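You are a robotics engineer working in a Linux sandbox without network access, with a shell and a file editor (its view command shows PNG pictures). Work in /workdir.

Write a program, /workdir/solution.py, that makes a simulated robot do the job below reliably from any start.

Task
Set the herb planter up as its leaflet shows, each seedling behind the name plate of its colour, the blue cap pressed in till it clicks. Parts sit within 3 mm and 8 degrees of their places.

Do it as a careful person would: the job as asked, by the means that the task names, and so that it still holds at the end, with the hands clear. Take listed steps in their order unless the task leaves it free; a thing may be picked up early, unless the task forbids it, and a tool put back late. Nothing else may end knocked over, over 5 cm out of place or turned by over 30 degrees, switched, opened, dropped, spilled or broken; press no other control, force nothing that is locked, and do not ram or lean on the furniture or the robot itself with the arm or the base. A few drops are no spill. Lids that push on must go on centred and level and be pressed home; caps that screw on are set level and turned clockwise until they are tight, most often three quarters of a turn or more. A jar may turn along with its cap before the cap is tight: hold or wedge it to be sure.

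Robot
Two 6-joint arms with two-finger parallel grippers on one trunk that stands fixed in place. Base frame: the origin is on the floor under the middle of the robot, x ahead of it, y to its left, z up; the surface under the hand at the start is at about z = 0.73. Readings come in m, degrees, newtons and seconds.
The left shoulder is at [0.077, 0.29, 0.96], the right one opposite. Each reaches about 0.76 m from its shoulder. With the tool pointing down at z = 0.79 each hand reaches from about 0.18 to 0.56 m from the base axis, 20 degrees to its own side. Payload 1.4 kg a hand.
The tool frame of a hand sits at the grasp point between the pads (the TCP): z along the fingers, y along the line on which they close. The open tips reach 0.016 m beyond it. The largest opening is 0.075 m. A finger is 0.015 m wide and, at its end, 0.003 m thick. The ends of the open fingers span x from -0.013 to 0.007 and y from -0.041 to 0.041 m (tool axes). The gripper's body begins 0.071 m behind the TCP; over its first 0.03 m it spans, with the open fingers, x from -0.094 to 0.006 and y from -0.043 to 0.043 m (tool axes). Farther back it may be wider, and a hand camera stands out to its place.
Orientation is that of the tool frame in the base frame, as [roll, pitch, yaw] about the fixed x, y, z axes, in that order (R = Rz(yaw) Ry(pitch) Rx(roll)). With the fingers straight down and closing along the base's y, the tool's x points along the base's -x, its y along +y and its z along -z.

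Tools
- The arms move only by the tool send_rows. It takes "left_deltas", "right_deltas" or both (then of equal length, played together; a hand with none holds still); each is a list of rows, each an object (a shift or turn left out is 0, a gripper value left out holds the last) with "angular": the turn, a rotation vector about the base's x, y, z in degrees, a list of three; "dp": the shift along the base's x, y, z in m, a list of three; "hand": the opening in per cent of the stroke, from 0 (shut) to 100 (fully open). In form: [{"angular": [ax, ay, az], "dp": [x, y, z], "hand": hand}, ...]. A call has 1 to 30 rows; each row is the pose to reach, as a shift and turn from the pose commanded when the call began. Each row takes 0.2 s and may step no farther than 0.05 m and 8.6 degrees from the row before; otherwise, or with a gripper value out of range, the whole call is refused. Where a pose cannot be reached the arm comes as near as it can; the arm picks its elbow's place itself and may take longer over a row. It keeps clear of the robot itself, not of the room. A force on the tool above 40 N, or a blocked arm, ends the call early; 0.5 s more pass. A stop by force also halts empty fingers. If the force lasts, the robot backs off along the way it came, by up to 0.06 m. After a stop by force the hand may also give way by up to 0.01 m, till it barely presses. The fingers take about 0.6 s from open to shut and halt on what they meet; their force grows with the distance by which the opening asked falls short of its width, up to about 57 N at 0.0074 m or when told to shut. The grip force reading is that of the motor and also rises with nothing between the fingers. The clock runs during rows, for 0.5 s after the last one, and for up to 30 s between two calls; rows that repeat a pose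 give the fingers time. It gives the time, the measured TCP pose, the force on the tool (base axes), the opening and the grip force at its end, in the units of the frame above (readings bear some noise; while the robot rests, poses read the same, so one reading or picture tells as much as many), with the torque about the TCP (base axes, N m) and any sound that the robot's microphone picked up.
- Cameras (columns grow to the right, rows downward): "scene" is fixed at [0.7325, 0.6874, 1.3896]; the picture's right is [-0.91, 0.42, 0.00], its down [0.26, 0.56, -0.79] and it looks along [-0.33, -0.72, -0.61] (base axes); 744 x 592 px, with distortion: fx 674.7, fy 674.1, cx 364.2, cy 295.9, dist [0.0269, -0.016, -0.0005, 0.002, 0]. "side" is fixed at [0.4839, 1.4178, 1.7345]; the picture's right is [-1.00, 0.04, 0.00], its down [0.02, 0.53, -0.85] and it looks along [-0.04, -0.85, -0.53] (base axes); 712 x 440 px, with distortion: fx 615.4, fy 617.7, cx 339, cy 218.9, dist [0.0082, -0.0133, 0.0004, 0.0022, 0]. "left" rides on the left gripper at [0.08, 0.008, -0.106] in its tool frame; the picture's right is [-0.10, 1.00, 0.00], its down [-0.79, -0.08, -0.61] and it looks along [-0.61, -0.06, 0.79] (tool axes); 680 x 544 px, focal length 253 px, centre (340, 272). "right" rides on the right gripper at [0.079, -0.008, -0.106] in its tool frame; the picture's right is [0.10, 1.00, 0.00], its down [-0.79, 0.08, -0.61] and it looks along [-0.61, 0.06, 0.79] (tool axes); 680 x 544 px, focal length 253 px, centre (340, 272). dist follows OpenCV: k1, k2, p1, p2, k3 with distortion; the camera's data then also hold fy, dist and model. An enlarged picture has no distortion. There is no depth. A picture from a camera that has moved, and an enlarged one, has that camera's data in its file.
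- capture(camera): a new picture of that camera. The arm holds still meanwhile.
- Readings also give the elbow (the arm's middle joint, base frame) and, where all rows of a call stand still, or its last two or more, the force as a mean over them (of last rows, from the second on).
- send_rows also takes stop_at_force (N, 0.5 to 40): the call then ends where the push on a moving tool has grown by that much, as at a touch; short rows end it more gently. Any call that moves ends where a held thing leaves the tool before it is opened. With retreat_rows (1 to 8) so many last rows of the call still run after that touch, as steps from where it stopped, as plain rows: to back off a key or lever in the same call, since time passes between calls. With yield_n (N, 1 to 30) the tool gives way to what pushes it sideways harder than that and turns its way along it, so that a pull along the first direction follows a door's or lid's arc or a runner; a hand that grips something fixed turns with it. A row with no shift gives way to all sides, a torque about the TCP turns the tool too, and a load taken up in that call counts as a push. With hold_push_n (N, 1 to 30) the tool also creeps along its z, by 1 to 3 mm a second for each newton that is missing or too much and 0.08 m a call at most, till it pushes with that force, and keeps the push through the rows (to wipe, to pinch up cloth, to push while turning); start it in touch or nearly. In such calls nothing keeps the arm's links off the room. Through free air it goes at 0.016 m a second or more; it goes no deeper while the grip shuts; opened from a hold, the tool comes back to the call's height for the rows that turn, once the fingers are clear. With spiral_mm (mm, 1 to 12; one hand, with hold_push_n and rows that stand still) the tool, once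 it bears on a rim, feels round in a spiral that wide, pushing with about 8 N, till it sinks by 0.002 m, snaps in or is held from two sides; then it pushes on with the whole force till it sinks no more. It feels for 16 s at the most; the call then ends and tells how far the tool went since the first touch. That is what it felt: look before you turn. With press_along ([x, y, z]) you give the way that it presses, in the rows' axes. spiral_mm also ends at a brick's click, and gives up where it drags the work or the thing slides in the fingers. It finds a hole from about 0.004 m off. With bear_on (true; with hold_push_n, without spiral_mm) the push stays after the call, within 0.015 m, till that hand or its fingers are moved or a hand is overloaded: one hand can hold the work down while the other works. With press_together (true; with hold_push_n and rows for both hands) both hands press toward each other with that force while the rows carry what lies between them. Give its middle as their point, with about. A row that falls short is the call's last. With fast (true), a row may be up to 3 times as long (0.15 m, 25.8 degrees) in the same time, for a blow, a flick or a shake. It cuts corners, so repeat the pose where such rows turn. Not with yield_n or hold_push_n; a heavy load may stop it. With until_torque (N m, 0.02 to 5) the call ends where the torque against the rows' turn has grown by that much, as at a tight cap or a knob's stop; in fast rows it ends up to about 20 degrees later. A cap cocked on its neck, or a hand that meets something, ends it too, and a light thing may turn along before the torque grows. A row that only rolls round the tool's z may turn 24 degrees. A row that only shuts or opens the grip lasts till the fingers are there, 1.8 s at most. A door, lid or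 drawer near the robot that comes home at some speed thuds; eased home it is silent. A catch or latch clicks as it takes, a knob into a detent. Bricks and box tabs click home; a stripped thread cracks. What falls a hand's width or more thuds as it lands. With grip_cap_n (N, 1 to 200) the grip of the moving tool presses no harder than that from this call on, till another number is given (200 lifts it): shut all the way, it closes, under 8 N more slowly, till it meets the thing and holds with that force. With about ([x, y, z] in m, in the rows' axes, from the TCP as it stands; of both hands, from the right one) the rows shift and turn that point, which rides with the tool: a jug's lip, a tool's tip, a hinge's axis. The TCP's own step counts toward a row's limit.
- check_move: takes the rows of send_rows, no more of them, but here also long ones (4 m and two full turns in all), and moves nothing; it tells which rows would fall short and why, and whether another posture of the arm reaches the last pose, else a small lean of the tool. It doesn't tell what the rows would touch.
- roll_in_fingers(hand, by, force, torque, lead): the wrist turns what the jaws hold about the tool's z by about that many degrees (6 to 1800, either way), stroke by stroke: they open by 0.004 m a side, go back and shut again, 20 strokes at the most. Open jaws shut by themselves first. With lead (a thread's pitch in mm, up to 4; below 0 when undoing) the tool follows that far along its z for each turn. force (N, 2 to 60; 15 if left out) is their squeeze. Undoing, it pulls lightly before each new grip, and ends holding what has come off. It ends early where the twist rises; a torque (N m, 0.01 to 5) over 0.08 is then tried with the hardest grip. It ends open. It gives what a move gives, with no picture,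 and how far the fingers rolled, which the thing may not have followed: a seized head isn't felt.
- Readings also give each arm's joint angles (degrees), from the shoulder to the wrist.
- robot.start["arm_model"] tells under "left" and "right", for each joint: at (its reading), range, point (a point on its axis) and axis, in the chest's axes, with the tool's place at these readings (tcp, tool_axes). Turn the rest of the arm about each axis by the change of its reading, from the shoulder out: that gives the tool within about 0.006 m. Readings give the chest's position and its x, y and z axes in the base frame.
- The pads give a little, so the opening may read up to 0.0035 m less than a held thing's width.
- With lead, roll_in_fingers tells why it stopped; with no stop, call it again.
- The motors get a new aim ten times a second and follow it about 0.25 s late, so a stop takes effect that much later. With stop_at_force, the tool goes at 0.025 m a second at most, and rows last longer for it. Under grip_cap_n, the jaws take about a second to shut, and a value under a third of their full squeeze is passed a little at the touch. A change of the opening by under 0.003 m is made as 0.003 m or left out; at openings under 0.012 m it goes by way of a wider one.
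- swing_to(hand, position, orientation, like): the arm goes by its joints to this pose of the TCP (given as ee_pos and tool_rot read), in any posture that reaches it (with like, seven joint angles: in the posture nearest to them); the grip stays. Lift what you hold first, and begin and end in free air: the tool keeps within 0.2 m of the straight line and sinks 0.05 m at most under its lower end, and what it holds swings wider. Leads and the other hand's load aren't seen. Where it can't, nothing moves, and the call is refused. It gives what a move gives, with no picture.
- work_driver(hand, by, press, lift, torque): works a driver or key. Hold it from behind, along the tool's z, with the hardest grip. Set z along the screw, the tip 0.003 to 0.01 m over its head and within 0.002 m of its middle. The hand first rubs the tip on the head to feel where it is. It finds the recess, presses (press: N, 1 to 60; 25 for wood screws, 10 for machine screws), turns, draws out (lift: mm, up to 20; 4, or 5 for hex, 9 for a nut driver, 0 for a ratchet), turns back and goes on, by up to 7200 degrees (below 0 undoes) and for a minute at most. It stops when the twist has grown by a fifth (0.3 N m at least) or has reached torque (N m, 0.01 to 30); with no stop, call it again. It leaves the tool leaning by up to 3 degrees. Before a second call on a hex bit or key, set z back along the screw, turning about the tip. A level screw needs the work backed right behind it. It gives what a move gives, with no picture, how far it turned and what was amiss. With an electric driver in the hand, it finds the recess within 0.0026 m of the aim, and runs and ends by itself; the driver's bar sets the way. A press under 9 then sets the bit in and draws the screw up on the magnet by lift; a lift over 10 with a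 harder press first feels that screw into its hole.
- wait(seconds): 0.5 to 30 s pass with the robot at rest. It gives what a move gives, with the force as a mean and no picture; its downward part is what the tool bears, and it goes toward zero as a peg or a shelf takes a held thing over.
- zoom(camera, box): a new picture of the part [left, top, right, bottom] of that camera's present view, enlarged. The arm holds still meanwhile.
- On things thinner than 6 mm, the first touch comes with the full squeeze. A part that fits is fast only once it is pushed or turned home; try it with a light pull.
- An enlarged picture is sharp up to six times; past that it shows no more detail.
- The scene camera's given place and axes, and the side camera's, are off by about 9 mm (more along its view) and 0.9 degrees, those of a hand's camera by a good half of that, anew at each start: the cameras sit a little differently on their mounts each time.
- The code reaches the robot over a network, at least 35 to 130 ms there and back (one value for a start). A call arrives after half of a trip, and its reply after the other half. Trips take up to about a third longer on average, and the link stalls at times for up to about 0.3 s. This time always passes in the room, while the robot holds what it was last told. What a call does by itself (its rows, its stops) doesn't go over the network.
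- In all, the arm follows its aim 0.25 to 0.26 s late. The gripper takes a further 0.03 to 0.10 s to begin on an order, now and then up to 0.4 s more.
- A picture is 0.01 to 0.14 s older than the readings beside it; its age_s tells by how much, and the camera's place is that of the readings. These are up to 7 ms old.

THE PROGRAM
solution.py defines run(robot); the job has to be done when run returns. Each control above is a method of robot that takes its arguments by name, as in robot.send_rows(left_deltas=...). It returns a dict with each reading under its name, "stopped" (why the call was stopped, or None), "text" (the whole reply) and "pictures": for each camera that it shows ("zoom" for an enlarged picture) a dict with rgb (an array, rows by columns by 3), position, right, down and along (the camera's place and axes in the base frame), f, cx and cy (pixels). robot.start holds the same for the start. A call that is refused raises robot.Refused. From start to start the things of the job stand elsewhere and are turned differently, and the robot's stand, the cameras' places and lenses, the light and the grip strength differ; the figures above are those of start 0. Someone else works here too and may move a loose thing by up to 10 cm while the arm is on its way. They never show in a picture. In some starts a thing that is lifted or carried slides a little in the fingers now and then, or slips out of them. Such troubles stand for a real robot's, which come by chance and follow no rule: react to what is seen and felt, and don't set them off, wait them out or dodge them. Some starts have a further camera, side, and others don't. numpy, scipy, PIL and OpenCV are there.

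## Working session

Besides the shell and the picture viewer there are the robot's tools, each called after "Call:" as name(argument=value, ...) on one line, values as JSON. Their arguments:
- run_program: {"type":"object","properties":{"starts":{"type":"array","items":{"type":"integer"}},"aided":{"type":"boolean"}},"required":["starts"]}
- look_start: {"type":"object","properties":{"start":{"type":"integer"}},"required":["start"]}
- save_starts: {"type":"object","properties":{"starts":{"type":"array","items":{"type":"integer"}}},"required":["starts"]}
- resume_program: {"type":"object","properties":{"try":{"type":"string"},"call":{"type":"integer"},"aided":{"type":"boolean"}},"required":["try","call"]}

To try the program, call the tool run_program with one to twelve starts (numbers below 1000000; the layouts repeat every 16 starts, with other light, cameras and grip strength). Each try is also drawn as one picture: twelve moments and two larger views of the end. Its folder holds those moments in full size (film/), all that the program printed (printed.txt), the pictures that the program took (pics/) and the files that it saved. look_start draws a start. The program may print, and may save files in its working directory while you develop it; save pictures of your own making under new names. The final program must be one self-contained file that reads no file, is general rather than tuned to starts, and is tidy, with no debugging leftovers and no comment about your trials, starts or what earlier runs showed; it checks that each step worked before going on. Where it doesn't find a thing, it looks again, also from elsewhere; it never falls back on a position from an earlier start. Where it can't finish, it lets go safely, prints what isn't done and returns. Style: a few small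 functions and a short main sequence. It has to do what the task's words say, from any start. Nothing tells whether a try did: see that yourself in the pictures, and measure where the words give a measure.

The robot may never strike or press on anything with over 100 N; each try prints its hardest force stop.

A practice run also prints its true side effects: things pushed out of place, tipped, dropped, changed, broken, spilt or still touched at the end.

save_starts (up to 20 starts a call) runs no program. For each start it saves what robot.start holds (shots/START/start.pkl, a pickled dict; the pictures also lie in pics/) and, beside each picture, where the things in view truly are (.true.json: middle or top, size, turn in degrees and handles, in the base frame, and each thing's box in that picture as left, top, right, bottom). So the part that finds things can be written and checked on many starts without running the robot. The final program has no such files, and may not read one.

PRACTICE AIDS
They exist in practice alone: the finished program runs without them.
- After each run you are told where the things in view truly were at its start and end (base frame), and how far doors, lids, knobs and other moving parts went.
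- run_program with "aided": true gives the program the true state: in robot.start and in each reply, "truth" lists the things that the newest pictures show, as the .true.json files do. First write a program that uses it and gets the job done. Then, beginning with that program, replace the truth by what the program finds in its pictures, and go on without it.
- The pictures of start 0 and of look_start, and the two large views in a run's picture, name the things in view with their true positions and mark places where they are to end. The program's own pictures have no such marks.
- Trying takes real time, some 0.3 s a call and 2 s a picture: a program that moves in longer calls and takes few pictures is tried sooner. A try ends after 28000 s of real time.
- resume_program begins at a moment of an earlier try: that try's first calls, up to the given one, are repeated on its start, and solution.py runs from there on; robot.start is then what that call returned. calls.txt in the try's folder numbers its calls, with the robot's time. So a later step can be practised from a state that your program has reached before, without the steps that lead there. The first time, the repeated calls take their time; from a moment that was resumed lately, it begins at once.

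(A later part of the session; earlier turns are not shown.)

Call:
run_program(starts=[33,34,35,36,37,39,41,42,43,45,46,47])

```text
start 33: the program ran to its end; ended at 13 s after 18 calls; force stops 0; side effects: none; picture: runs/014_start33/film.png
truly, at the start (base frame, m): planter lid middle [0.686, 0.042, 0.738], turned 134.0 degrees; growing cup middle [0.226, 0.096, 0.752], turned -73.0 degrees; basil seedling middle [0.63, -0.11, 0.772], turned -76.0 degrees; basil name plate middle [0.4, -0.103, 0.754], turned -57.0 degrees; growing cup middle [0.303, 0.157, 0.752], turned -87.0 degrees; chives seedling middle [0.722, -0.089, 0.772], turned -65.0 degrees; chives name plate middle [0.319, 0.024, 0.754], turned -57.0 degrees; growing cup middle [0.461, 0.215, 0.752], turned -85.0 degrees; thyme seedling middle [0.57, -0.162, 0.772], turned -67.0 degrees; thyme name plate middle [0.36, -0.039, 0.754], turned -57.0 degrees; dipstick middle [0.497, -0.14, 0.77], turned -22.0 degrees; filler cap middle [0.512, -0.232, 0.74], turned -10.0 degrees; lemon jar middle [0.212, 0.29, 0.753], turned -45.0 degrees; fig jar middle [0.272, 0.35, 0.753], turned -27.0 degrees; plum jar middle [0.152, 0.23, 0.753], turned -63.0 degrees; planter trough middle [0.485, 0.004, 0.761], turned -45.0 degrees
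truly, at the end (base frame, m): planter lid middle [0.686, 0.042, 0.738], turned 134.0 degrees; growing cup middle [0.226, 0.096, 0.752], turned -73.0 degrees; basil seedling middle [0.63, -0.11, 0.772], turned -76.0 degrees; basil name plate middle [0.4, -0.103, 0.754], turned -57.0 degrees; growing cup middle [0.303, 0.157, 0.752], turned -87.0 degrees; chives seedling middle [0.722, -0.089, 0.772], turned -65.0 degrees; chives name plate middle [0.319, 0.024, 0.754], turned -57.0 degrees; growing cup middle [0.461, 0.215, 0.752], turned -85.0 degrees; thyme seedling middle [0.57, -0.162, 0.772], turned -67.0 degrees; thyme name plate middle [0.36, -0.039, 0.754], turned -57.0 degrees; dipstick middle [0.497, -0.14, 0.77], turned -22.0 degrees; filler cap middle [0.512, -0.232, 0.74], turned -10.0 degrees; address label middle [0.332, 0.46, 0.805], turned -45.0 degrees; fig jar middle [0.272, 0.35, 0.753], turned -27.0 degrees; lemon jar middle [0.212, 0.29, 0.753], turned -45.0 degrees; label feeder middle [0.351, 0.478, 0.767], turned -45.0 degrees

start 34: the program ran to its end; ended at 12 s after 18 calls; force stops 0; side effects: none; picture: runs/014_start34/film.png
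truly, at the start (base frame, m): planter lid middle [0.548, -0.139, 0.738], turned -150.0 degrees; growing cup middle [0.605, 0.104, 0.752], turned -69.0 degrees; basil seedling middle [0.355, -0.177, 0.772], turned 2.0 degrees; basil name plate middle [0.346, 0.056, 0.754], turned -132.0 degrees; growing cup middle [0.733, 0.061, 0.752], turned -33.0 degrees; chives seedling middle [0.314, -0.237, 0.772], turned -131.0 degrees; chives name plate middle [0.445, 0.169, 0.754], turned -132.0 degrees; growing cup middle [0.727, 0.159, 0.752], turned 47.0 degrees; thyme seedling middle [0.274, -0.188, 0.772], turned -122.0 degrees; thyme name plate middle [0.396, 0.113, 0.754], turned -132.0 degrees; dipstick middle [0.275, 0.0, 0.77], turned -147.0 degrees; filler cap middle [0.224, -0.044, 0.74], turned 78.0 degrees; label rack middle [0.396, 0.113, 0.738], turned -132.0 degrees; dipstick block middle [0.275, 0.0, 0.744], turned -147.0 degrees; planter trough middle [0.464, -0.026, 0.761], turned -135.0 degrees; wooden tray middle [0.17, -0.339, 0.747], turned -135.0 degrees
truly, at the end (base frame, m): planter lid middle [0.548, -0.139, 0.738], turned -150.0 degrees; growing cup middle [0.605, 0.104, 0.752], turned -69.0 degrees; basil seedling middle [0.355, -0.177, 0.772], turned 2.0 degrees; basil name plate middle [0.346, 0.056, 0.754], turned -132.0 degrees; growing cup middle [0.733, 0.061, 0.752], turned -33.0 degrees; chives seedling middle [0.314, -0.237, 0.772], turned -131.0 degrees; chives name plate middle [0.445, 0.169, 0.754], turned -132.0 degrees; growing cup middle [0.727, 0.159, 0.752], turned 47.0 degrees; thyme seedling middle [0.274, -0.188, 0.772], turned -122.0 degrees; thyme name plate middle [0.396, 0.113, 0.754], turned -132.0 degrees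; dipstick middle [0.275, 0.0, 0.77], turned -147.0 degrees; filler cap middle [0.224, -0.044, 0.74], turned 78.0 degrees; wooden tray middle [0.17, -0.339, 0.747], turned -135.0 degrees; label rack middle [0.396, 0.113, 0.738], turned -132.0 degrees; planter trough middle [0.464, -0.026, 0.761], turned -135.0 degrees; dipstick block middle [0.275, 0.0, 0.744], turned -147.0 degrees

start 35: the program ran to its end; ended at 13 s after 18 calls; force stops 0; side effects: none; picture: runs/014_start35/film.png
truly, at the start (base frame, m): planter lid middle [0.583, 0.15, 0.738], turned -46.0 degrees; growing cup middle [0.295, 0.153, 0.752], turned -88.0 degrees; basil seedling middle [0.712, -0.113, 0.772], turned -75.0 degrees; basil name plate middle [0.467, -0.103, 0.754], turned -45.0 degrees; growing cup middle [0.413, 0.315, 0.752], turned -113.0 degrees; chives seedling middle [0.753, -0.066, 0.772], turned -87.0 degrees; chives name plate middle [0.361, 0.003, 0.754], turned -45.0 degrees; growing cup middle [0.739, 0.132, 0.752], turned 137.0 degrees; thyme seedling middle [0.609, -0.131, 0.772], turned -30.0 degrees; thyme name plate middle [0.414, -0.05, 0.754], turned -45.0 degrees; dipstick middle [0.521, -0.165, 0.77], turned -30.0 degrees; filler cap middle [0.52, -0.082, 0.74], turned -34.0 degrees; plum jar middle [0.187, 0.265, 0.753], turned -63.0 degrees; lemon jar middle [0.247, 0.325, 0.753], turned -45.0 degrees; label rack middle [0.414, -0.05, 0.738], turned -45.0 degrees; planter trough middle [0.52, 0.04, 0.761], turned -45.0 degrees
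truly, at the end (base frame, m): planter lid middle [0.583, 0.15, 0.738], turned -46.0 degrees; growing cup middle [0.295, 0.153, 0.752], turned -88.0 degrees; basil seedling middle [0.712, -0.113, 0.772], turned -75.0 degrees; basil name plate middle [0.467, -0.103, 0.754], turned -45.0 degrees; growing cup middle [0.413, 0.315, 0.752], turned -113.0 degrees; chives seedling middle [0.753, -0.066, 0.772], turned -87.0 degrees; chives name plate middle [0.361, 0.003, 0.754], turned -45.0 degrees; growing cup middle [0.739, 0.132, 0.752], turned 137.0 degrees; thyme seedling middle [0.609, -0.131, 0.772], turned -30.0 degrees; thyme name plate middle [0.414, -0.05, 0.754], turned -45.0 degrees; dipstick middle [0.521, -0.165, 0.77], turned -30.0 degrees; filler cap middle [0.52, -0.082, 0.74], turned -34.0 degrees; lemon jar middle [0.247, 0.325, 0.753], turned -45.0 degrees; fig jar middle [0.308, 0.385, 0.753], turned -27.0 degrees; address label middle [0.368, 0.495, 0.805], turned -45.0 degrees; plum jar middle [0.187, 0.265, 0.753], turned -63.0 degrees

start 36: the program ran to its end; ended at 13 s after 18 calls; force stops 0; side effects: none; picture: runs/014_start36/film.png
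truly, at the start (base frame, m): planter lid middle [0.626, 0.033, 0.738], turned -38.0 degrees; growing cup middle [0.242, 0.07, 0.752], turned 48.0 degrees; basil seedling middle [0.663, -0.143, 0.772], turned -50.0 degrees; basil name plate middle [0.427, -0.11, 0.754], turned -32.0 degrees; growing cup middle [0.403, 0.156, 0.752], turned 139.0 degrees; chives seedling middle [0.728, -0.18, 0.772], turned -151.0 degrees; chives name plate middle [0.3, -0.031, 0.754], turned -32.0 degrees; growing cup middle [0.31, 0.111, 0.752], turned -69.0 degrees; thyme seedling middle [0.678, -0.225, 0.772], turned -59.0 degrees; thyme name plate middle [0.363, -0.07, 0.754], turned -32.0 degrees; dipstick middle [0.499, -0.219, 0.77], turned -48.0 degrees; filler cap middle [0.551, -0.271, 0.74], turned -78.0 degrees; plum jar middle [0.187, 0.194, 0.753], turned -63.0 degrees; label rack middle [0.363, -0.07, 0.738], turned -32.0 degrees; lemon jar middle [0.247, 0.255, 0.753], turned -45.0 degrees; cherry jar middle [0.127, 0.255, 0.753], turned -72.0 degrees
truly, at the end (base frame, m): planter lid middle [0.626, 0.033, 0.738], turned -38.0 degrees; growing cup middle [0.242, 0.07, 0.752], turned 48.0 degrees; basil seedling middle [0.663, -0.143, 0.772], turned -50.0 degrees; basil name plate middle [0.427, -0.11, 0.754], turned -32.0 degrees; growing cup middle [0.403, 0.156, 0.752], turned 139.0 degrees; chives seedling middle [0.728, -0.18, 0.772], turned -151.0 degrees; chives name plate middle [0.3, -0.031, 0.754], turned -32.0 degrees; growing cup middle [0.31, 0.111, 0.752], turned -69.0 degrees; thyme seedling middle [0.678, -0.225, 0.772], turned -59.0 degrees; thyme name plate middle [0.363, -0.07, 0.754], turned -32.0 degrees; dipstick middle [0.499, -0.219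, 0.77], turned -48.0 degrees; filler cap middle [0.551, -0.271, 0.74], turned -78.0 degrees; address label middle [0.368, 0.424, 0.805], turned -45.0 degrees; fig jar middle [0.308, 0.315, 0.753], turned -27.0 degrees; lemon jar middle [0.247, 0.255, 0.753], turned -45.0 degrees; lime jar middle [0.247, 0.375, 0.753], turned -36.0 degrees

start 37: the program ran to its end; ended at 12 s after 18 calls; force stops 0; side effects: none; picture: runs/014_start37/film.png
truly, at the start (base frame, m): planter lid middle [0.488, 0.14, 0.738], turned -136.0 degrees; growing cup middle [0.32, -0.002, 0.752], turned -160.0 degrees; basil seedling middle [0.702, -0.198, 0.772], turned -37.0 degrees; basil name plate middle [0.509, -0.192, 0.754], turned -41.0 degrees; growing cup middle [0.48, 0.243, 0.752], turned -37.0 degrees; chives seedling middle [0.786, -0.102, 0.772], turned -20.0 degrees; chives name plate middle [0.396, -0.093, 0.754], turned -41.0 degrees; growing cup middle [0.359, 0.132, 0.752], turned 147.0 degrees; thyme seedling middle [0.656, -0.238, 0.772], turned -130.0 degrees; thyme name plate middle [0.453, -0.143, 0.754], turned -41.0 degrees; dipstick middle [0.546, -0.275, 0.77], turned -62.0 degrees; filler cap middle [0.622, -0.324, 0.74], turned -32.0 degrees; label rack middle [0.453, -0.143, 0.738], turned -41.0 degrees; plum jar middle [0.223, 0.159, 0.753], turned -63.0 degrees; lemon jar middle [0.283, 0.219, 0.753], turned -45.0 degrees; dipstick block middle [0.546, -0.275, 0.744], turned -62.0 degrees
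truly, at the end (base frame, m): planter lid middle [0.488, 0.14, 0.738], turned -136.0 degrees; growing cup middle [0.32, -0.002, 0.752], turned -160.0 degrees; basil seedling middle [0.702, -0.198, 0.772], turned -37.0 degrees; basil name plate middle [0.509, -0.192, 0.754], turned -41.0 degrees; growing cup middle [0.48, 0.243, 0.752], turned -37.0 degrees; chives seedling middle [0.786, -0.102, 0.772], turned -20.0 degrees; chives name plate middle [0.396, -0.093, 0.754], turned -41.0 degrees; growing cup middle [0.359, 0.132, 0.752], turned 147.0 degrees; thyme seedling middle [0.656, -0.238, 0.772], turned -130.0 degrees; thyme name plate middle [0.453, -0.143, 0.754], turned -41.0 degrees; dipstick middle [0.546, -0.275, 0.77], turned -62.0 degrees; filler cap middle [0.622, -0.324, 0.74], turned -32.0 degrees; address label middle [0.403, 0.389, 0.805], turned -45.0 degrees; fig jar middle [0.343, 0.279, 0.753], turned -27.0 degrees; lime jar middle [0.283, 0.339, 0.753], turned -36.0 degrees; lemon jar middle [0.283, 0.219, 0.753], turned -45.0 degrees

start 39: the program ran to its end; ended at 14 s after 18 calls; force stops 0; side effects: none; picture: runs/014_start39/film.png
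truly, at the start (base frame, m): planter lid middle [0.647, -0.061, 0.738], turned 89.0 degrees; growing cup middle [0.475, 0.211, 0.752], turned 129.0 degrees; basil seedling middle [0.492, -0.219, 0.772], turned -115.0 degrees; basil name plate middle [0.336, -0.005, 0.754], turned -81.0 degrees; growing cup middle [0.569, 0.176, 0.752], turned 0.0 degrees; chives seedling middle [0.577, -0.16, 0.772], turned 90.0 degrees; chives name plate middle [0.312, 0.143, 0.754], turned -81.0 degrees; growing cup middle [0.494, 0.303, 0.752], turned 16.0 degrees; thyme seedling middle [0.402, -0.17, 0.772], turned -99.0 degrees; thyme name plate middle [0.324, 0.069, 0.754], turned -81.0 degrees; dipstick middle [0.299, -0.096, 0.77], turned -67.0 degrees; filler cap middle [0.382, -0.241, 0.74], turned -48.0 degrees; dipstick block middle [0.299, -0.096, 0.744], turned -67.0 degrees; planter trough middle [0.446, 0.01, 0.761], turned -90.0 degrees; label rack middle [0.324, 0.069, 0.738], turned -81.0 degrees; plum jar middle [0.37, 0.405, 0.753], turned -108.0 degrees
truly, at the end (base frame, m): planter lid middle [0.647, -0.061, 0.738], turned 89.0 degrees; growing cup middle [0.475, 0.211, 0.752], turned 129.0 degrees; basil seedling middle [0.492, -0.219, 0.772], turned -115.0 degrees; basil name plate middle [0.336, -0.005, 0.754], turned -81.0 degrees; growing cup middle [0.569, 0.176, 0.752], turned 0.0 degrees; chives seedling middle [0.577, -0.16, 0.772], turned 90.0 degrees; chives name plate middle [0.312, 0.143, 0.754], turned -81.0 degrees; growing cup middle [0.494, 0.303, 0.752], turned 16.0 degrees; thyme seedling middle [0.402, -0.17, 0.772], turned -99.0 degrees; thyme name plate middle [0.324, 0.069, 0.754], turned -81.0 degrees; dipstick middle [0.299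, -0.096, 0.77], turned -67.0 degrees; filler cap middle [0.382, -0.241, 0.74], turned -48.0 degrees; plum jar middle [0.37, 0.405, 0.753], turned -108.0 degrees; lemon jar middle [0.455, 0.405, 0.753], turned -90.0 degrees; cherry jar middle [0.37, 0.49, 0.753], turned -117.0 degrees; wooden tray middle [0.46, -0.42, 0.747], turned -90.0 degrees

start 41: the program ran to its end; ended at 12 s after 18 calls; force stops 0; side effects: none; picture: runs/014_start41/film.png
truly, at the start (base frame, m): planter lid middle [0.41, 0.261, 0.738], turned 147.0 degrees; growing cup middle [0.194, 0.147, 0.752], turned 62.0 degrees; basil seedling middle [0.618, 0.026, 0.772], turned -58.0 degrees; basil name plate middle [0.341, -0.053, 0.754], turned -57.0 degrees; growing cup middle [0.299, 0.171, 0.752], turned 60.0 degrees; chives seedling middle [0.636, -0.061, 0.772], turned 16.0 degrees; chives name plate middle [0.259, 0.072, 0.754], turned -57.0 degrees; growing cup middle [0.576, 0.119, 0.752], turned 78.0 degrees; thyme seedling middle [0.584, -0.152, 0.772], turned -33.0 degrees; thyme name plate middle [0.3, 0.01, 0.754], turned -57.0 degrees; dipstick middle [0.437, -0.14, 0.77], turned -71.0 degrees; filler cap middle [0.5, -0.203, 0.74], turned -25.0 degrees; fig jar middle [0.237, 0.385, 0.753], turned -27.0 degrees; lemon jar middle [0.177, 0.325, 0.753], turned -45.0 degrees; address label middle [0.297, 0.495, 0.805], turned -45.0 degrees; plum jar middle [0.117, 0.265, 0.753], turned -63.0 degrees
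truly, at the end (base frame, m): planter lid middle [0.41, 0.261, 0.738], turned 147.0 degrees; growing cup middle [0.194, 0.147, 0.752], turned 62.0 degrees; basil seedling middle [0.618, 0.026, 0.772], turned -58.0 degrees; basil name plate middle [0.341, -0.053, 0.754], turned -57.0 degrees; growing cup middle [0.299, 0.171, 0.752], turned 60.0 degrees; chives seedling middle [0.636, -0.061, 0.772], turned 16.0 degrees; chives name plate middle [0.259, 0.072, 0.754], turned -57.0 degrees; growing cup middle [0.576, 0.119, 0.752], turned 78.0 degrees; thyme seedling middle [0.584, -0.152, 0.772], turned -33.0 degrees; thyme name plate middle [0.3, 0.01, 0.754], turned -57.0 degrees; dipstick middle [0.437, -0.14, 0.77], turned -71.0 degrees; filler cap middle [0.5, -0.203, 0.74], turned -25.0 degrees; address label middle [0.297, 0.495, 0.805], turned -45.0 degrees; fig jar middle [0.237, 0.385, 0.753], turned -27.0 degrees; lemon jar middle [0.177, 0.325, 0.753], turned -45.0 degrees; dipstick block middle [0.437, -0.14, 0.744], turned -71.0 degrees

start 42: the program ran to its end; ended at 13 s after 18 calls; force stops 0; side effects: none; picture: runs/014_start42/film.png
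truly, at the start (base frame, m): planter lid middle [0.672, 0.112, 0.738], turned 135.0 degrees; growing cup middle [0.265, 0.153, 0.752], turned -84.0 degrees; basil seedling middle [0.702, -0.122, 0.772], turned 90.0 degrees; basil name plate middle [0.441, -0.088, 0.754], turned -62.0 degrees; growing cup middle [0.376, 0.159, 0.752], turned -45.0 degrees; chives seedling middle [0.718, -0.027, 0.772], turned -141.0 degrees; chives name plate middle [0.371, 0.044, 0.754], turned -62.0 degrees; growing cup middle [0.396, 0.291, 0.752], turned 10.0 degrees; thyme seedling middle [0.624, -0.107, 0.772], turned 152.0 degrees; thyme name plate middle [0.406, -0.022, 0.754], turned -62.0 degrees; dipstick middle [0.538, -0.114, 0.77], turned -75.0 degrees; filler cap middle [0.593, -0.222, 0.74], turned -19.0 degrees; plum jar middle [0.187, 0.265, 0.753], turned -63.0 degrees; label rack middle [0.406, -0.022, 0.738], turned -62.0 degrees; lemon jar middle [0.247, 0.325, 0.753], turned -45.0 degrees; cherry jar middle [0.127, 0.325, 0.753], turned -72.0 degrees
truly, at the end (base frame, m): planter lid middle [0.672, 0.112, 0.738], turned 135.0 degrees; growing cup middle [0.265, 0.153, 0.752], turned -84.0 degrees; basil seedling middle [0.702, -0.122, 0.772], turned 90.0 degrees; basil name plate middle [0.441, -0.088, 0.754], turned -62.0 degrees; growing cup middle [0.376, 0.159, 0.752], turned -45.0 degrees; chives seedling middle [0.718, -0.027, 0.772], turned -141.0 degrees; chives name plate middle [0.371, 0.044, 0.754], turned -62.0 degrees; growing cup middle [0.396, 0.291, 0.752], turned 10.0 degrees; thyme seedling middle [0.624, -0.107, 0.772], turned 152.0 degrees; thyme name plate middle [0.406, -0.022, 0.754], turned -62.0 degrees; dipstick middle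 [0.538, -0.114, 0.77], turned -75.0 degrees; filler cap middle [0.593, -0.222, 0.74], turned -19.0 degrees; fig jar middle [0.308, 0.385, 0.753], turned -27.0 degrees; lemon jar middle [0.247, 0.325, 0.753], turned -45.0 degrees; address label middle [0.368, 0.495, 0.805], turned -45.0 degrees; plum jar middle [0.187, 0.265, 0.753], turned -63.0 degrees

start 43: the program ran to its end; ended at 14 s after 18 calls; force stops 0; side effects: none; picture: runs/014_start43/film.png
truly, at the start (base frame, m): planter lid middle [0.58, 0.218, 0.738], turned 149.0 degrees; growing cup middle [0.206, 0.146, 0.752], turned 152.0 degrees; basil seedling middle [0.633, -0.059, 0.772], turned 84.0 degrees; basil name plate middle [0.423, -0.07, 0.754], turned -61.0 degrees; growing cup middle [0.238, 0.258, 0.752], turned -168.0 degrees; chives seedling middle [0.713, -0.024, 0.772], turned -72.0 degrees; chives name plate middle [0.349, 0.061, 0.754], turned -61.0 degrees; growing cup middle [0.341, 0.271, 0.752], turned -46.0 degrees; thyme seedling middle [0.602, -0.116, 0.772], turned -37.0 degrees; thyme name plate middle [0.386, -0.004, 0.754], turned -61.0 degrees; dipstick middle [0.492, -0.112, 0.77], turned -50.0 degrees; filler cap middle [0.555, -0.161, 0.74], turned -23.0 degrees; label rack middle [0.386, -0.004, 0.738], turned -61.0 degrees; plum jar middle [0.152, 0.301, 0.753], turned -63.0 degrees; planter trough middle [0.485, 0.075, 0.761], turned -45.0 degrees; lemon jar middle [0.212, 0.361, 0.753], turned -45.0 degrees
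truly, at the end (base frame, m): planter lid middle [0.58, 0.218, 0.738], turned 149.0 degrees; growing cup middle [0.206, 0.146, 0.752], turned 152.0 degrees; basil seedling middle [0.633, -0.059, 0.772], turned 84.0 degrees; basil name plate middle [0.423, -0.07, 0.754], turned -61.0 degrees; growing cup middle [0.238, 0.258, 0.752], turned -168.0 degrees; chives seedling middle [0.713, -0.024, 0.772], turned -72.0 degrees; chives name plate middle [0.349, 0.061, 0.754], turned -61.0 degrees; growing cup middle [0.341, 0.271, 0.752], turned -46.0 degrees; thyme seedling middle [0.602, -0.116, 0.772], turned -37.0 degrees; thyme name plate middle [0.386, -0.004, 0.754], turned -61.0 degrees; dipstick middle [0.492, -0.112, 0.77], turned -50.0 degrees; filler cap middle [0.555, -0.161, 0.74], turned -23.0 degrees; fig jar middle [0.272, 0.421, 0.753], turned -27.0 degrees; lemon jar middle [0.212, 0.361, 0.753], turned -45.0 degrees; address label middle [0.332, 0.53, 0.805], turned -45.0 degrees; plum jar middle [0.152, 0.301, 0.753], turned -63.0 degrees

start 45: the program ran to its end; ended at 14 s after 18 calls; force stops 0; side effects: none; picture: runs/014_start45/film.png
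truly, at the start (base frame, m): planter lid middle [0.585, -0.151, 0.738], turned 36.0 degrees; growing cup middle [0.599, 0.225, 0.752], turned -54.0 degrees; basil seedling middle [0.317, -0.216, 0.772], turned -138.0 degrees; basil name plate middle [0.366, 0.035, 0.754], turned -137.0 degrees; growing cup middle [0.695, 0.111, 0.752], turned -116.0 degrees; chives seedling middle [0.368, -0.192, 0.772], turned -148.0 degrees; chives name plate middle [0.475, 0.138, 0.754], turned -137.0 degrees; growing cup middle [0.747, 0.019, 0.752], turned 21.0 degrees; thyme seedling middle [0.319, -0.135, 0.772], turned -150.0 degrees; thyme name plate middle [0.421, 0.087, 0.754], turned -137.0 degrees; dipstick middle [0.272, -0.048, 0.77], turned -130.0 degrees; filler cap middle [0.246, -0.138, 0.74], turned -155.0 degrees; dipstick block middle [0.272, -0.048, 0.744], turned -130.0 degrees; planter trough middle [0.464, -0.026, 0.761], turned -135.0 degrees; label rack middle [0.421, 0.087, 0.738], turned -137.0 degrees; wooden tray middle [0.17, -0.339, 0.747], turned -135.0 degrees
truly, at the end (base frame, m): planter lid middle [0.585, -0.151, 0.738], turned 36.0 degrees; growing cup middle [0.599, 0.225, 0.752], turned -54.0 degrees; basil seedling middle [0.317, -0.216, 0.772], turned -138.0 degrees; basil name plate middle [0.366, 0.035, 0.754], turned -137.0 degrees; growing cup middle [0.695, 0.111, 0.752], turned -116.0 degrees; chives seedling middle [0.368, -0.192, 0.772], turned -148.0 degrees; chives name plate middle [0.475, 0.138, 0.754], turned -137.0 degrees; growing cup middle [0.747, 0.019, 0.752], turned 21.0 degrees; thyme seedling middle [0.319, -0.135, 0.772], turned -150.0 degrees; thyme name plate middle [0.421, 0.087, 0.754], turned -137.0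 degrees; dipstick middle [0.272, -0.048, 0.77], turned -130.0 degrees; filler cap middle [0.246, -0.138, 0.74], turned -155.0 degrees; wooden tray middle [0.17, -0.339, 0.747], turned -135.0 degrees; label rack middle [0.421, 0.087, 0.738], turned -137.0 degrees; dipstick block middle [0.272, -0.048, 0.744], turned -130.0 degrees; planter trough middle [0.464, -0.026, 0.761], turned -135.0 degrees

start 46: the program ran to its end; ended at 12 s after 18 calls; force stops 0; side effects: none; picture: runs/014_start46/film.png
truly, at the start (base frame, m): planter lid middle [0.63, 0.162, 0.738], turned 161.0 degrees; growing cup middle [0.321, 0.142, 0.752], turned -22.0 degrees; basil seedling middle [0.677, -0.07, 0.772], turned 136.0 degrees; basil name plate middle [0.431, -0.077, 0.754], turned -40.0 degrees; growing cup middle [0.398, 0.315, 0.752], turned 107.0 degrees; chives seedling middle [0.723, -0.026, 0.772], turned 45.0 degrees; chives name plate middle [0.317, 0.02, 0.754], turned -40.0 degrees; growing cup middle [0.268, 0.22, 0.752], turned -89.0 degrees; thyme seedling middle [0.618, -0.116, 0.772], turned -16.0 degrees; thyme name plate middle [0.374, -0.029, 0.754], turned -40.0 degrees; dipstick middle [0.522, -0.172, 0.77], turned -50.0 degrees; filler cap middle [0.58, -0.226, 0.74], turned -65.0 degrees; label rack middle [0.374, -0.029, 0.738], turned -40.0 degrees; plum jar middle [0.187, 0.265, 0.753], turned -63.0 degrees; lemon jar middle [0.247, 0.325, 0.753], turned -45.0 degrees; dipstick block middle [0.522, -0.172, 0.744], turned -50.0 degrees
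truly, at the end (base frame, m): planter lid middle [0.63, 0.162, 0.738], turned 161.0 degrees; growing cup middle [0.321, 0.142, 0.752], turned -22.0 degrees; basil seedling middle [0.677, -0.07, 0.772], turned 136.0 degrees; basil name plate middle [0.431, -0.077, 0.754], turned -40.0 degrees; growing cup middle [0.398, 0.315, 0.752], turned 107.0 degrees; chives seedling middle [0.723, -0.026, 0.772], turned 45.0 degrees; chives name plate middle [0.317, 0.02, 0.754], turned -40.0 degrees; growing cup middle [0.268, 0.22, 0.752], turned -89.0 degrees; thyme seedling middle [0.618, -0.116, 0.772], turned -16.0 degrees; thyme name plate middle [0.374, -0.029, 0.754], turned -40.0 degrees; dipstick middle [0.522, -0.172, 0.77], turned -50.0 degrees; filler cap middle [0.58, -0.226, 0.74], turned -65.0 degrees; lemon jar middle [0.247, 0.325, 0.753], turned -45.0 degrees; fig jar middle [0.308, 0.385, 0.753], turned -27.0 degrees; address label middle [0.368, 0.495, 0.805], turned -45.0 degrees; plum jar middle [0.187, 0.265, 0.753], turned -63.0 degrees

start 47: the program ran to its end; ended at 12 s after 18 calls; force stops 0; side effects: none; picture: runs/014_start47/film.png
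truly, at the start (base frame, m): planter lid middle [0.593, -0.086, 0.738], turned -144.0 degrees; growing cup middle [0.541, 0.181, 0.752], turned 42.0 degrees; basil seedling middle [0.32, -0.205, 0.772], turned -107.0 degrees; basil name plate middle [0.355, 0.014, 0.754], turned -126.0 degrees; growing cup middle [0.773, 0.079, 0.752], turned -21.0 degrees; chives seedling middle [0.388, -0.218, 0.772], turned 148.0 degrees; chives name plate middle [0.442, 0.136, 0.754], turned -126.0 degrees; growing cup middle [0.606, 0.213, 0.752], turned 44.0 degrees; thyme seedling middle [0.301, -0.119, 0.772], turned -156.0 degrees; thyme name plate middle [0.398, 0.075, 0.754], turned -126.0 degrees; dipstick middle [0.288, -0.032, 0.77], turned -137.0 degrees; filler cap middle [0.225, -0.115, 0.74], turned -26.0 degrees; dipstick block middle [0.288, -0.032, 0.744], turned -137.0 degrees; label rack middle [0.398, 0.075, 0.738], turned -126.0 degrees; planter trough middle [0.464, -0.026, 0.761], turned -135.0 degrees; wooden tray middle [0.17, -0.339, 0.747], turned -135.0 degrees
truly, at the end (base frame, m): planter lid middle [0.593, -0.086, 0.738], turned -144.0 degrees; growing cup middle [0.541, 0.181, 0.752], turned 42.0 degrees; basil seedling middle [0.32, -0.205, 0.772], turned -107.0 degrees; basil name plate middle [0.355, 0.014, 0.754], turned -126.0 degrees; growing cup middle [0.773, 0.079, 0.752], turned -21.0 degrees; chives seedling middle [0.388, -0.218, 0.772], turned 148.0 degrees; chives name plate middle [0.442, 0.136, 0.754], turned -126.0 degrees; growing cup middle [0.606, 0.213, 0.752], turned 44.0 degrees; thyme seedling middle [0.301, -0.119, 0.772], turned -156.0 degrees; thyme name plate middle [0.398, 0.075, 0.754], turned -126.0 degrees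; dipstick middle [0.288, -0.032, 0.77], turned -137.0 degrees; filler cap middle [0.225, -0.115, 0.74], turned -26.0 degrees; wooden tray middle [0.17, -0.339, 0.747], turned -135.0 degrees; label rack middle [0.398, 0.075, 0.738], turned -126.0 degrees; dipstick block middle [0.288, -0.032, 0.744], turned -137.0 degrees; planter trough middle [0.464, -0.026, 0.761], turned -135.0 degrees
```

```bash
cd /workdir; ls; wc -l dev/*.py; cat dev/p1_shapes.py
```

```text
dev
pics
runs
shots
solution.py
start0
tmp
   33 dev/base.py
   23 dev/dbg.py
   13 dev/exp.py
   83 dev/geo.py
   46 dev/lab.py
  234 dev/p1_shapes.py
  238 dev/p2_fit.py
  136 dev/p3_reach.py
  144 dev/p4_arm.py
   98 dev/vis.py
 1048 total
import itertools

import cv2
import numpy as np
from scipy.spatial.transform import Rotation

# ---------------------------------------------------------------- geometry (mm and degrees)

TABLE = 730.0


def pose(p=(0, 0, 0), R=np.eye(3)):
    T = np.eye(4)
    T[:3, :3], T[:3, 3] = R, p
    return T


def turn(*v):
    """Rotation matrix of a rotation vector."""
    return cv2.Rodrigues(np.radians(np.array(v, float)))[0]


def angles(R):
    """Rotation vector of a rotation matrix."""
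    return Rotation.from_matrix(R[:3, :3]).as_rotvec(degrees=True)


def twist(x):
    return pose(x[:3], turn(*x[3:]))


def untwist(T):
    return np.r_[T[:3, 3], angles(T)]


def inv(T):
    return pose(-T[:3, :3].T @ T[:3, 3], T[:3, :3].T)


def put(T, P):
    return P @ T[:3, :3].T + T[:3, 3]


def raised(T, dz):
    return pose((0, 0, dz)) @ T


def norm(v):
    return np.linalg.norm(v, axis=-1)


def grid(*axes):
    return np.array(list(itertools.product(*axes)), float)


def box_dist(P, lo, hi):
    q = np.maximum(np.array(lo, float) - P, P - np.array(hi, float))
    deepest = np.maximum(np.maximum(q[..., 0], q[..., 1]), q[..., 2])
    return norm(np.maximum(q, 0)) + np.minimum(deepest, 0)


def line(a, b, n):
    """n edge samples, each a point and its direction."""
    a, b = np.array(a, float), np.array(b, float)
    return np.hstack([a + (np.arange(n)[:, None] + .5) / n * (b - a), np.tile((b - a) / norm(b - a), (n, 1))])


def ring(r, z, x=0, n=28):
    a = np.arange(n) * 2 * np.pi / n
    return np.stack([x + r * np.cos(a), r * np.sin(a), z + 0 * a, -np.sin(a), np.cos(a), 0 * a], 1)


def rectangle(x0, x1, y0, y1, z, nx, ny, cut):
    return np.vstack([line((x0 + cut, y, z), (x1 - cut, y, z), nx) for y in (y0, y1)]
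                     + [line((x, y0 + cut, z), (x, y1 - cut, z), ny) for x in (x0, x1)])


def box_edges(lo, hi, n):
    return np.vstack([rectangle(lo[0], hi[0], lo[1], hi[1], z, n[0], n[1], .5) for z in (lo[2], hi[2])]
                     + [line((x, y, lo[2]), (x, y, hi[2]), n[2]) for x in (lo[0], hi[0]) for y in (lo[1], hi[1])])


def box_skin(lo, hi, step):
    P = grid(*[np.linspace(a, b, int(np.ceil((b - a) / step)) + 1) for a, b in zip(lo, hi)])
    return P[box_dist(P, lo, hi) > -1e-6]


# ---------------------------------------------------------------- the shapes of the kit
# A shape has bounds (lo, hi), a distance function, the edges seen from an eye and skin points.

CUP_X, CAP_X, STICK_X, SLOT_Y = (-92, -28, 36), 86, 116, -54
FLOOR_Z, SLOT_Z, RIM_Z, LID_Z = 8, 18, 62, (7.5, 16)


class Block:
    def __init__(self, lo, hi, samples=(10, 4, 6)):
        self.lo, self.hi = np.array(lo, float), np.array(hi, float)
        self.lines, self.skin = box_edges(lo, hi, samples), box_skin(lo, hi, 8)
        self.painted = self.skin

    def dist(self, P):
        return box_dist(P, self.lo, self.hi)

    def edges(self, eye):
        return self.lines


class Lid(Block):
    HOLES = [(x, 21.2) for x in CUP_X] + [(CAP_X, 10.45), (STICK_X, 4.75)]

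    def __init__(self):
        super().__init__((-135, -29, LID_Z[0]), (135, 29, LID_Z[1]), (26, 8, 2))
        self.lines = np.vstack([self.lines] + [ring(r, z, x, 24) for x, r in self.HOLES for z in LID_Z])
        top = grid(np.arange(-131, 132, 9), (-25, -13, 0, 13, 25), [LID_Z[1]])
        self.painted = top[self.dist(top - (0, 0, 4)) < -2]

    def dist(self, P):
        holes = [r - np.hypot(P[..., 0] - x, P[..., 1]) for x, r in self.HOLES]
        return np.max([super().dist(P)] + holes, 0)


class Trough:
    """Its origin lies under the middle of the tub; x runs to the right and y to the back."""
    lo, hi = np.array([-140., -66, 0]), np.array([140., 38, RIM_Z])
    sharp = np.vstack([rectangle(-135, 135, -28, 28, FLOOR_Z, 20, 6, 6)]
                      + [rectangle(x - 26.6, x + 26.6, SLOT_Y - 6.8, SLOT_Y + 6.8, FLOOR_Z, 5, 3, .7) for x in CUP_X]
                      + [rectangle(x + s * 22.6, x + s * 26.6, SLOT_Y - 2.6, SLOT_Y + 2.6, SLOT_Z, 1, 4, 0)
                         for x in CUP_X for s in (-1, 1)])
    rounded = [(1.8, rectangle(-133, 133, -26.3, 26.3, RIM_Z - 1.8, 22, 10, 5)),
               (1.6, rectangle(-138.2, 138.2, -64.4, 36.5, FLOOR_Z - 1.6, 20, 12, 3)),
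               (2, np.vstack([line((x, y, 12), (x, y, 57), 6) for x in (-132.3, 132.3) for y in (-25.5, 25.5)])),
               (.8, np.vstack([line((x - 21, SLOT_Y + y, SLOT_Z - .8), (x + 21, SLOT_Y + y, SLOT_Z - .8), 6)
                               for x in CUP_X for y in (-6, -3.4, 3.4, 6)]))]
    painted = np.vstack([grid(range(-120, 121, 20), (-28, -24.5, 24.5, 28), (25, 48)),
                         grid(range(-120, 121, 20), (-38, 0), [FLOOR_Z])])

    def dist(self, P):
        tub = np.maximum(box_dist(P, (-132.8, -25.8, 0), (132.8, 25.8, RIM_Z - 2.3)) - 2,
                         -box_dist(P, (-131.5, -24.8, FLOOR_Z), (131.5, 24.8, 200)))
        Q = P - (0, SLOT_Y, 0)
        Q[..., 0] -= CUP_X[1] + 64 * np.clip(np.round((Q[..., 0] - CUP_X[1]) / 64), -1, 1)
        slots = np.maximum(box_dist(Q, (-26.6, -6.6, 0), (26.6, 6.6, SLOT_Z - .2)),
                           -box_dist(Q, (-22.6, -2.7, FLOOR_Z), (22.6, 2.7, 200)))
        return np.min([tub, slots, box_dist(P, (-138, -64, 2), (138, 36, FLOOR_Z - 2)) - 2], 0)

    def edges(self, eye):
        found = [self.sharp]
        for radius, cores in self.rounded:
            side = np.cross(cores[:, 3:], eye - cores[:, :3])
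            side = np.pad(radius * side / norm(side)[:, None], ((0, 0), (0, 3)))
            found += [cores + side, cores - side]
        return np.vstack(found)


class Lathe:
    """A round part, from its profile of (radius, height) and the rings that show as edges."""

    def __init__(self, profile, rings, bore=None, plant=None, painted_from=0):
        self.profile, self.bore, self.plant = np.array(profile, float), bore, plant
        r, self.top = self.profile[:, 0].max(), profile[-1][1]
        self.lo, self.hi = np.array([-r, -r, 0]), np.array([r, r, plant or self.top])
        self.lines = np.vstack([ring(*c) for c in rings])
        heights = np.linspace(0, self.top, int(self.top / 5) + 2)
        self.skin = np.vstack([ring(self.radius(z), z, n=14)[:, :3] for z in heights]
                              + [ring(r / 2, self.top, n=6)[:, :3]] * (not plant))
        self.painted = self.skin[self.skin[:, 2] >= painted_from]

    def radius(self, z):
        return np.interp(z, self.profile[:, 1], self.profile[:, 0])

    def dist(self, P):
        r, z = np.hypot(P[..., 0], P[..., 1]), P[..., 2]
        d = np.maximum(r - self.radius(z), np.maximum(-z, z - self.top))
        if self.bore:
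            d = np.maximum(d, np.minimum(self.bore - r, z - 3))
        if self.plant:
            d = np.minimum(d, np.maximum(r - 12, np.maximum(self.top - z, z - self.plant)))
        return d

    def edges(self, eye):
        found, bearing = [self.lines], np.arctan2(eye[1], eye[0])
        for (r0, z0), (r1, z1) in zip(self.profile, self.profile[1:]):
            if z1 - z0 > 3:
                half = np.arccos(np.clip((r0 + (r1 - r0) / (z1 - z0) * (eye[2] - z0)) / max(norm(eye[:2]), 1), -1, 1))
                found += [line((r0 * np.cos(a), r0 * np.sin(a), z0), (r1 * np.cos(a), r1 * np.sin(a), z1),
                               int((z1 - z0) / 2.5) + 2) for a in (bearing - half, bearing + half)]
        return np.vstack(found)


FINGER = [(15.5, -4, 3), (8, -9, 3.7), (0, -16, 5.1), (-10, -23, 6.9), (-20, -29, 10), (-32, -38, 15), (-45, -47, 21), (-57, -75, 25)]


class Hand:
    """Fingers, gripper body and wrist in the tool frame, at a given opening."""
    lo, hi = np.array([-100., -65, -190]), np.array([10., 65, 16])

    bulk = np.vstack([box_skin((-94, -45, -100), (7, 45, -68), 23), box_skin((70, -20, -130), (100, 20, -100), 20),
                      line((7, 0, -115), (70, 0, -115), 4)[:, :3]] + [ring(36, z, -44, 10)[:, :3] for z in (-125, -160, -200)])

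    def __init__(self, gap):
        self.half = gap / 2
        self.fingers = np.array([(x, s * (self.half + y), z) for s in (-1, 1) for z, back, thick in FINGER
                                 for x in np.linspace(back, 7, 3 + int(back < -25) * 2) for y in (0, thick)])
        self.skin = np.vstack([self.fingers, self.bulk])

    def dist(self, P):
        x, y, z = P[..., 0], np.abs(P[..., 1]) - self.half, P[..., 2]
        finger = np.max([x - 6.5, np.interp(z, (-65, -45, -20, 0, 13), (-94, -46.4, -28.8, -15.9, -4.2)) - x,
                         -y, y - np.interp(z, (-55, -14, 13), (24.8, 7.6, 2.7)), z - 13.1, -75 - z], 0)
        wrist = np.maximum(np.hypot(x + 44, P[..., 1]) - 31, np.abs(z + 140) - 50)
        return np.min([finger, wrist, box_dist(P, (-94, -46, -100), (7, 46, -61))], 0)

    def edges(self, eye):
        found = []
        for s in (-1, 1):
            outer = [(6.5, s * (self.half + t), z) for t, z in ((0, 13.1), (2.7, 13.1), (7.55, -14), (21, -46))]
            inner = [(x, s * self.half, z) for x, z in ((6.5, 13.1), (-4.2, 13.1), (-15.9, 0), (-28.8, -20))]
            found += [line(a, b, int(norm(np.subtract(a, b)) / 2.2) + 1)
                      for path in (outer, inner) for a, b in zip(path, path[1:])]
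        return np.vstack(found)


TROUGH, LID = Trough(), Lid()
PLATE = Block((-22, -2, 0), (22, 2, 36), (10, 4, 8))
RACK = Block((-110, -20, 0), (110, 20, 16))
CUP = Lathe([(17.3, 0), (19.2, 20), (19.3, 36.4), (25.7, 36.41), (25.7, 44)],
            [(17.3, 0), (25.7, 36.4), (25.7, 44), (18, 44)], bore=17.5)
POT = Lathe([(13, 0), (16, 36.5), (16, 52)], [(13, 0), (16, 52)], plant=85)
CAP = Lathe([(9.3, 0), (10.2, 1.5), (10.2, 8), (13.5, 8.01), (13.5, 18.8), (12.3, 20)],
            [(9.3, 0), (13.5, 8), (13.5, 18.8), (12.3, 20)])
STICK = Lathe([(4, 0), (4, 53.8), (8, 53.81), (8, 66.5), (6.5, 68)], [(8, 53.8), (8, 66.5), (6.5, 68)],
              painted_from=54)
JAR = Lathe([(24, 0), (24, 46)], [(24, 0), (24, 46)])
STAND = Lathe([(24, 0), (24, 28)], [(24, 28)])
```

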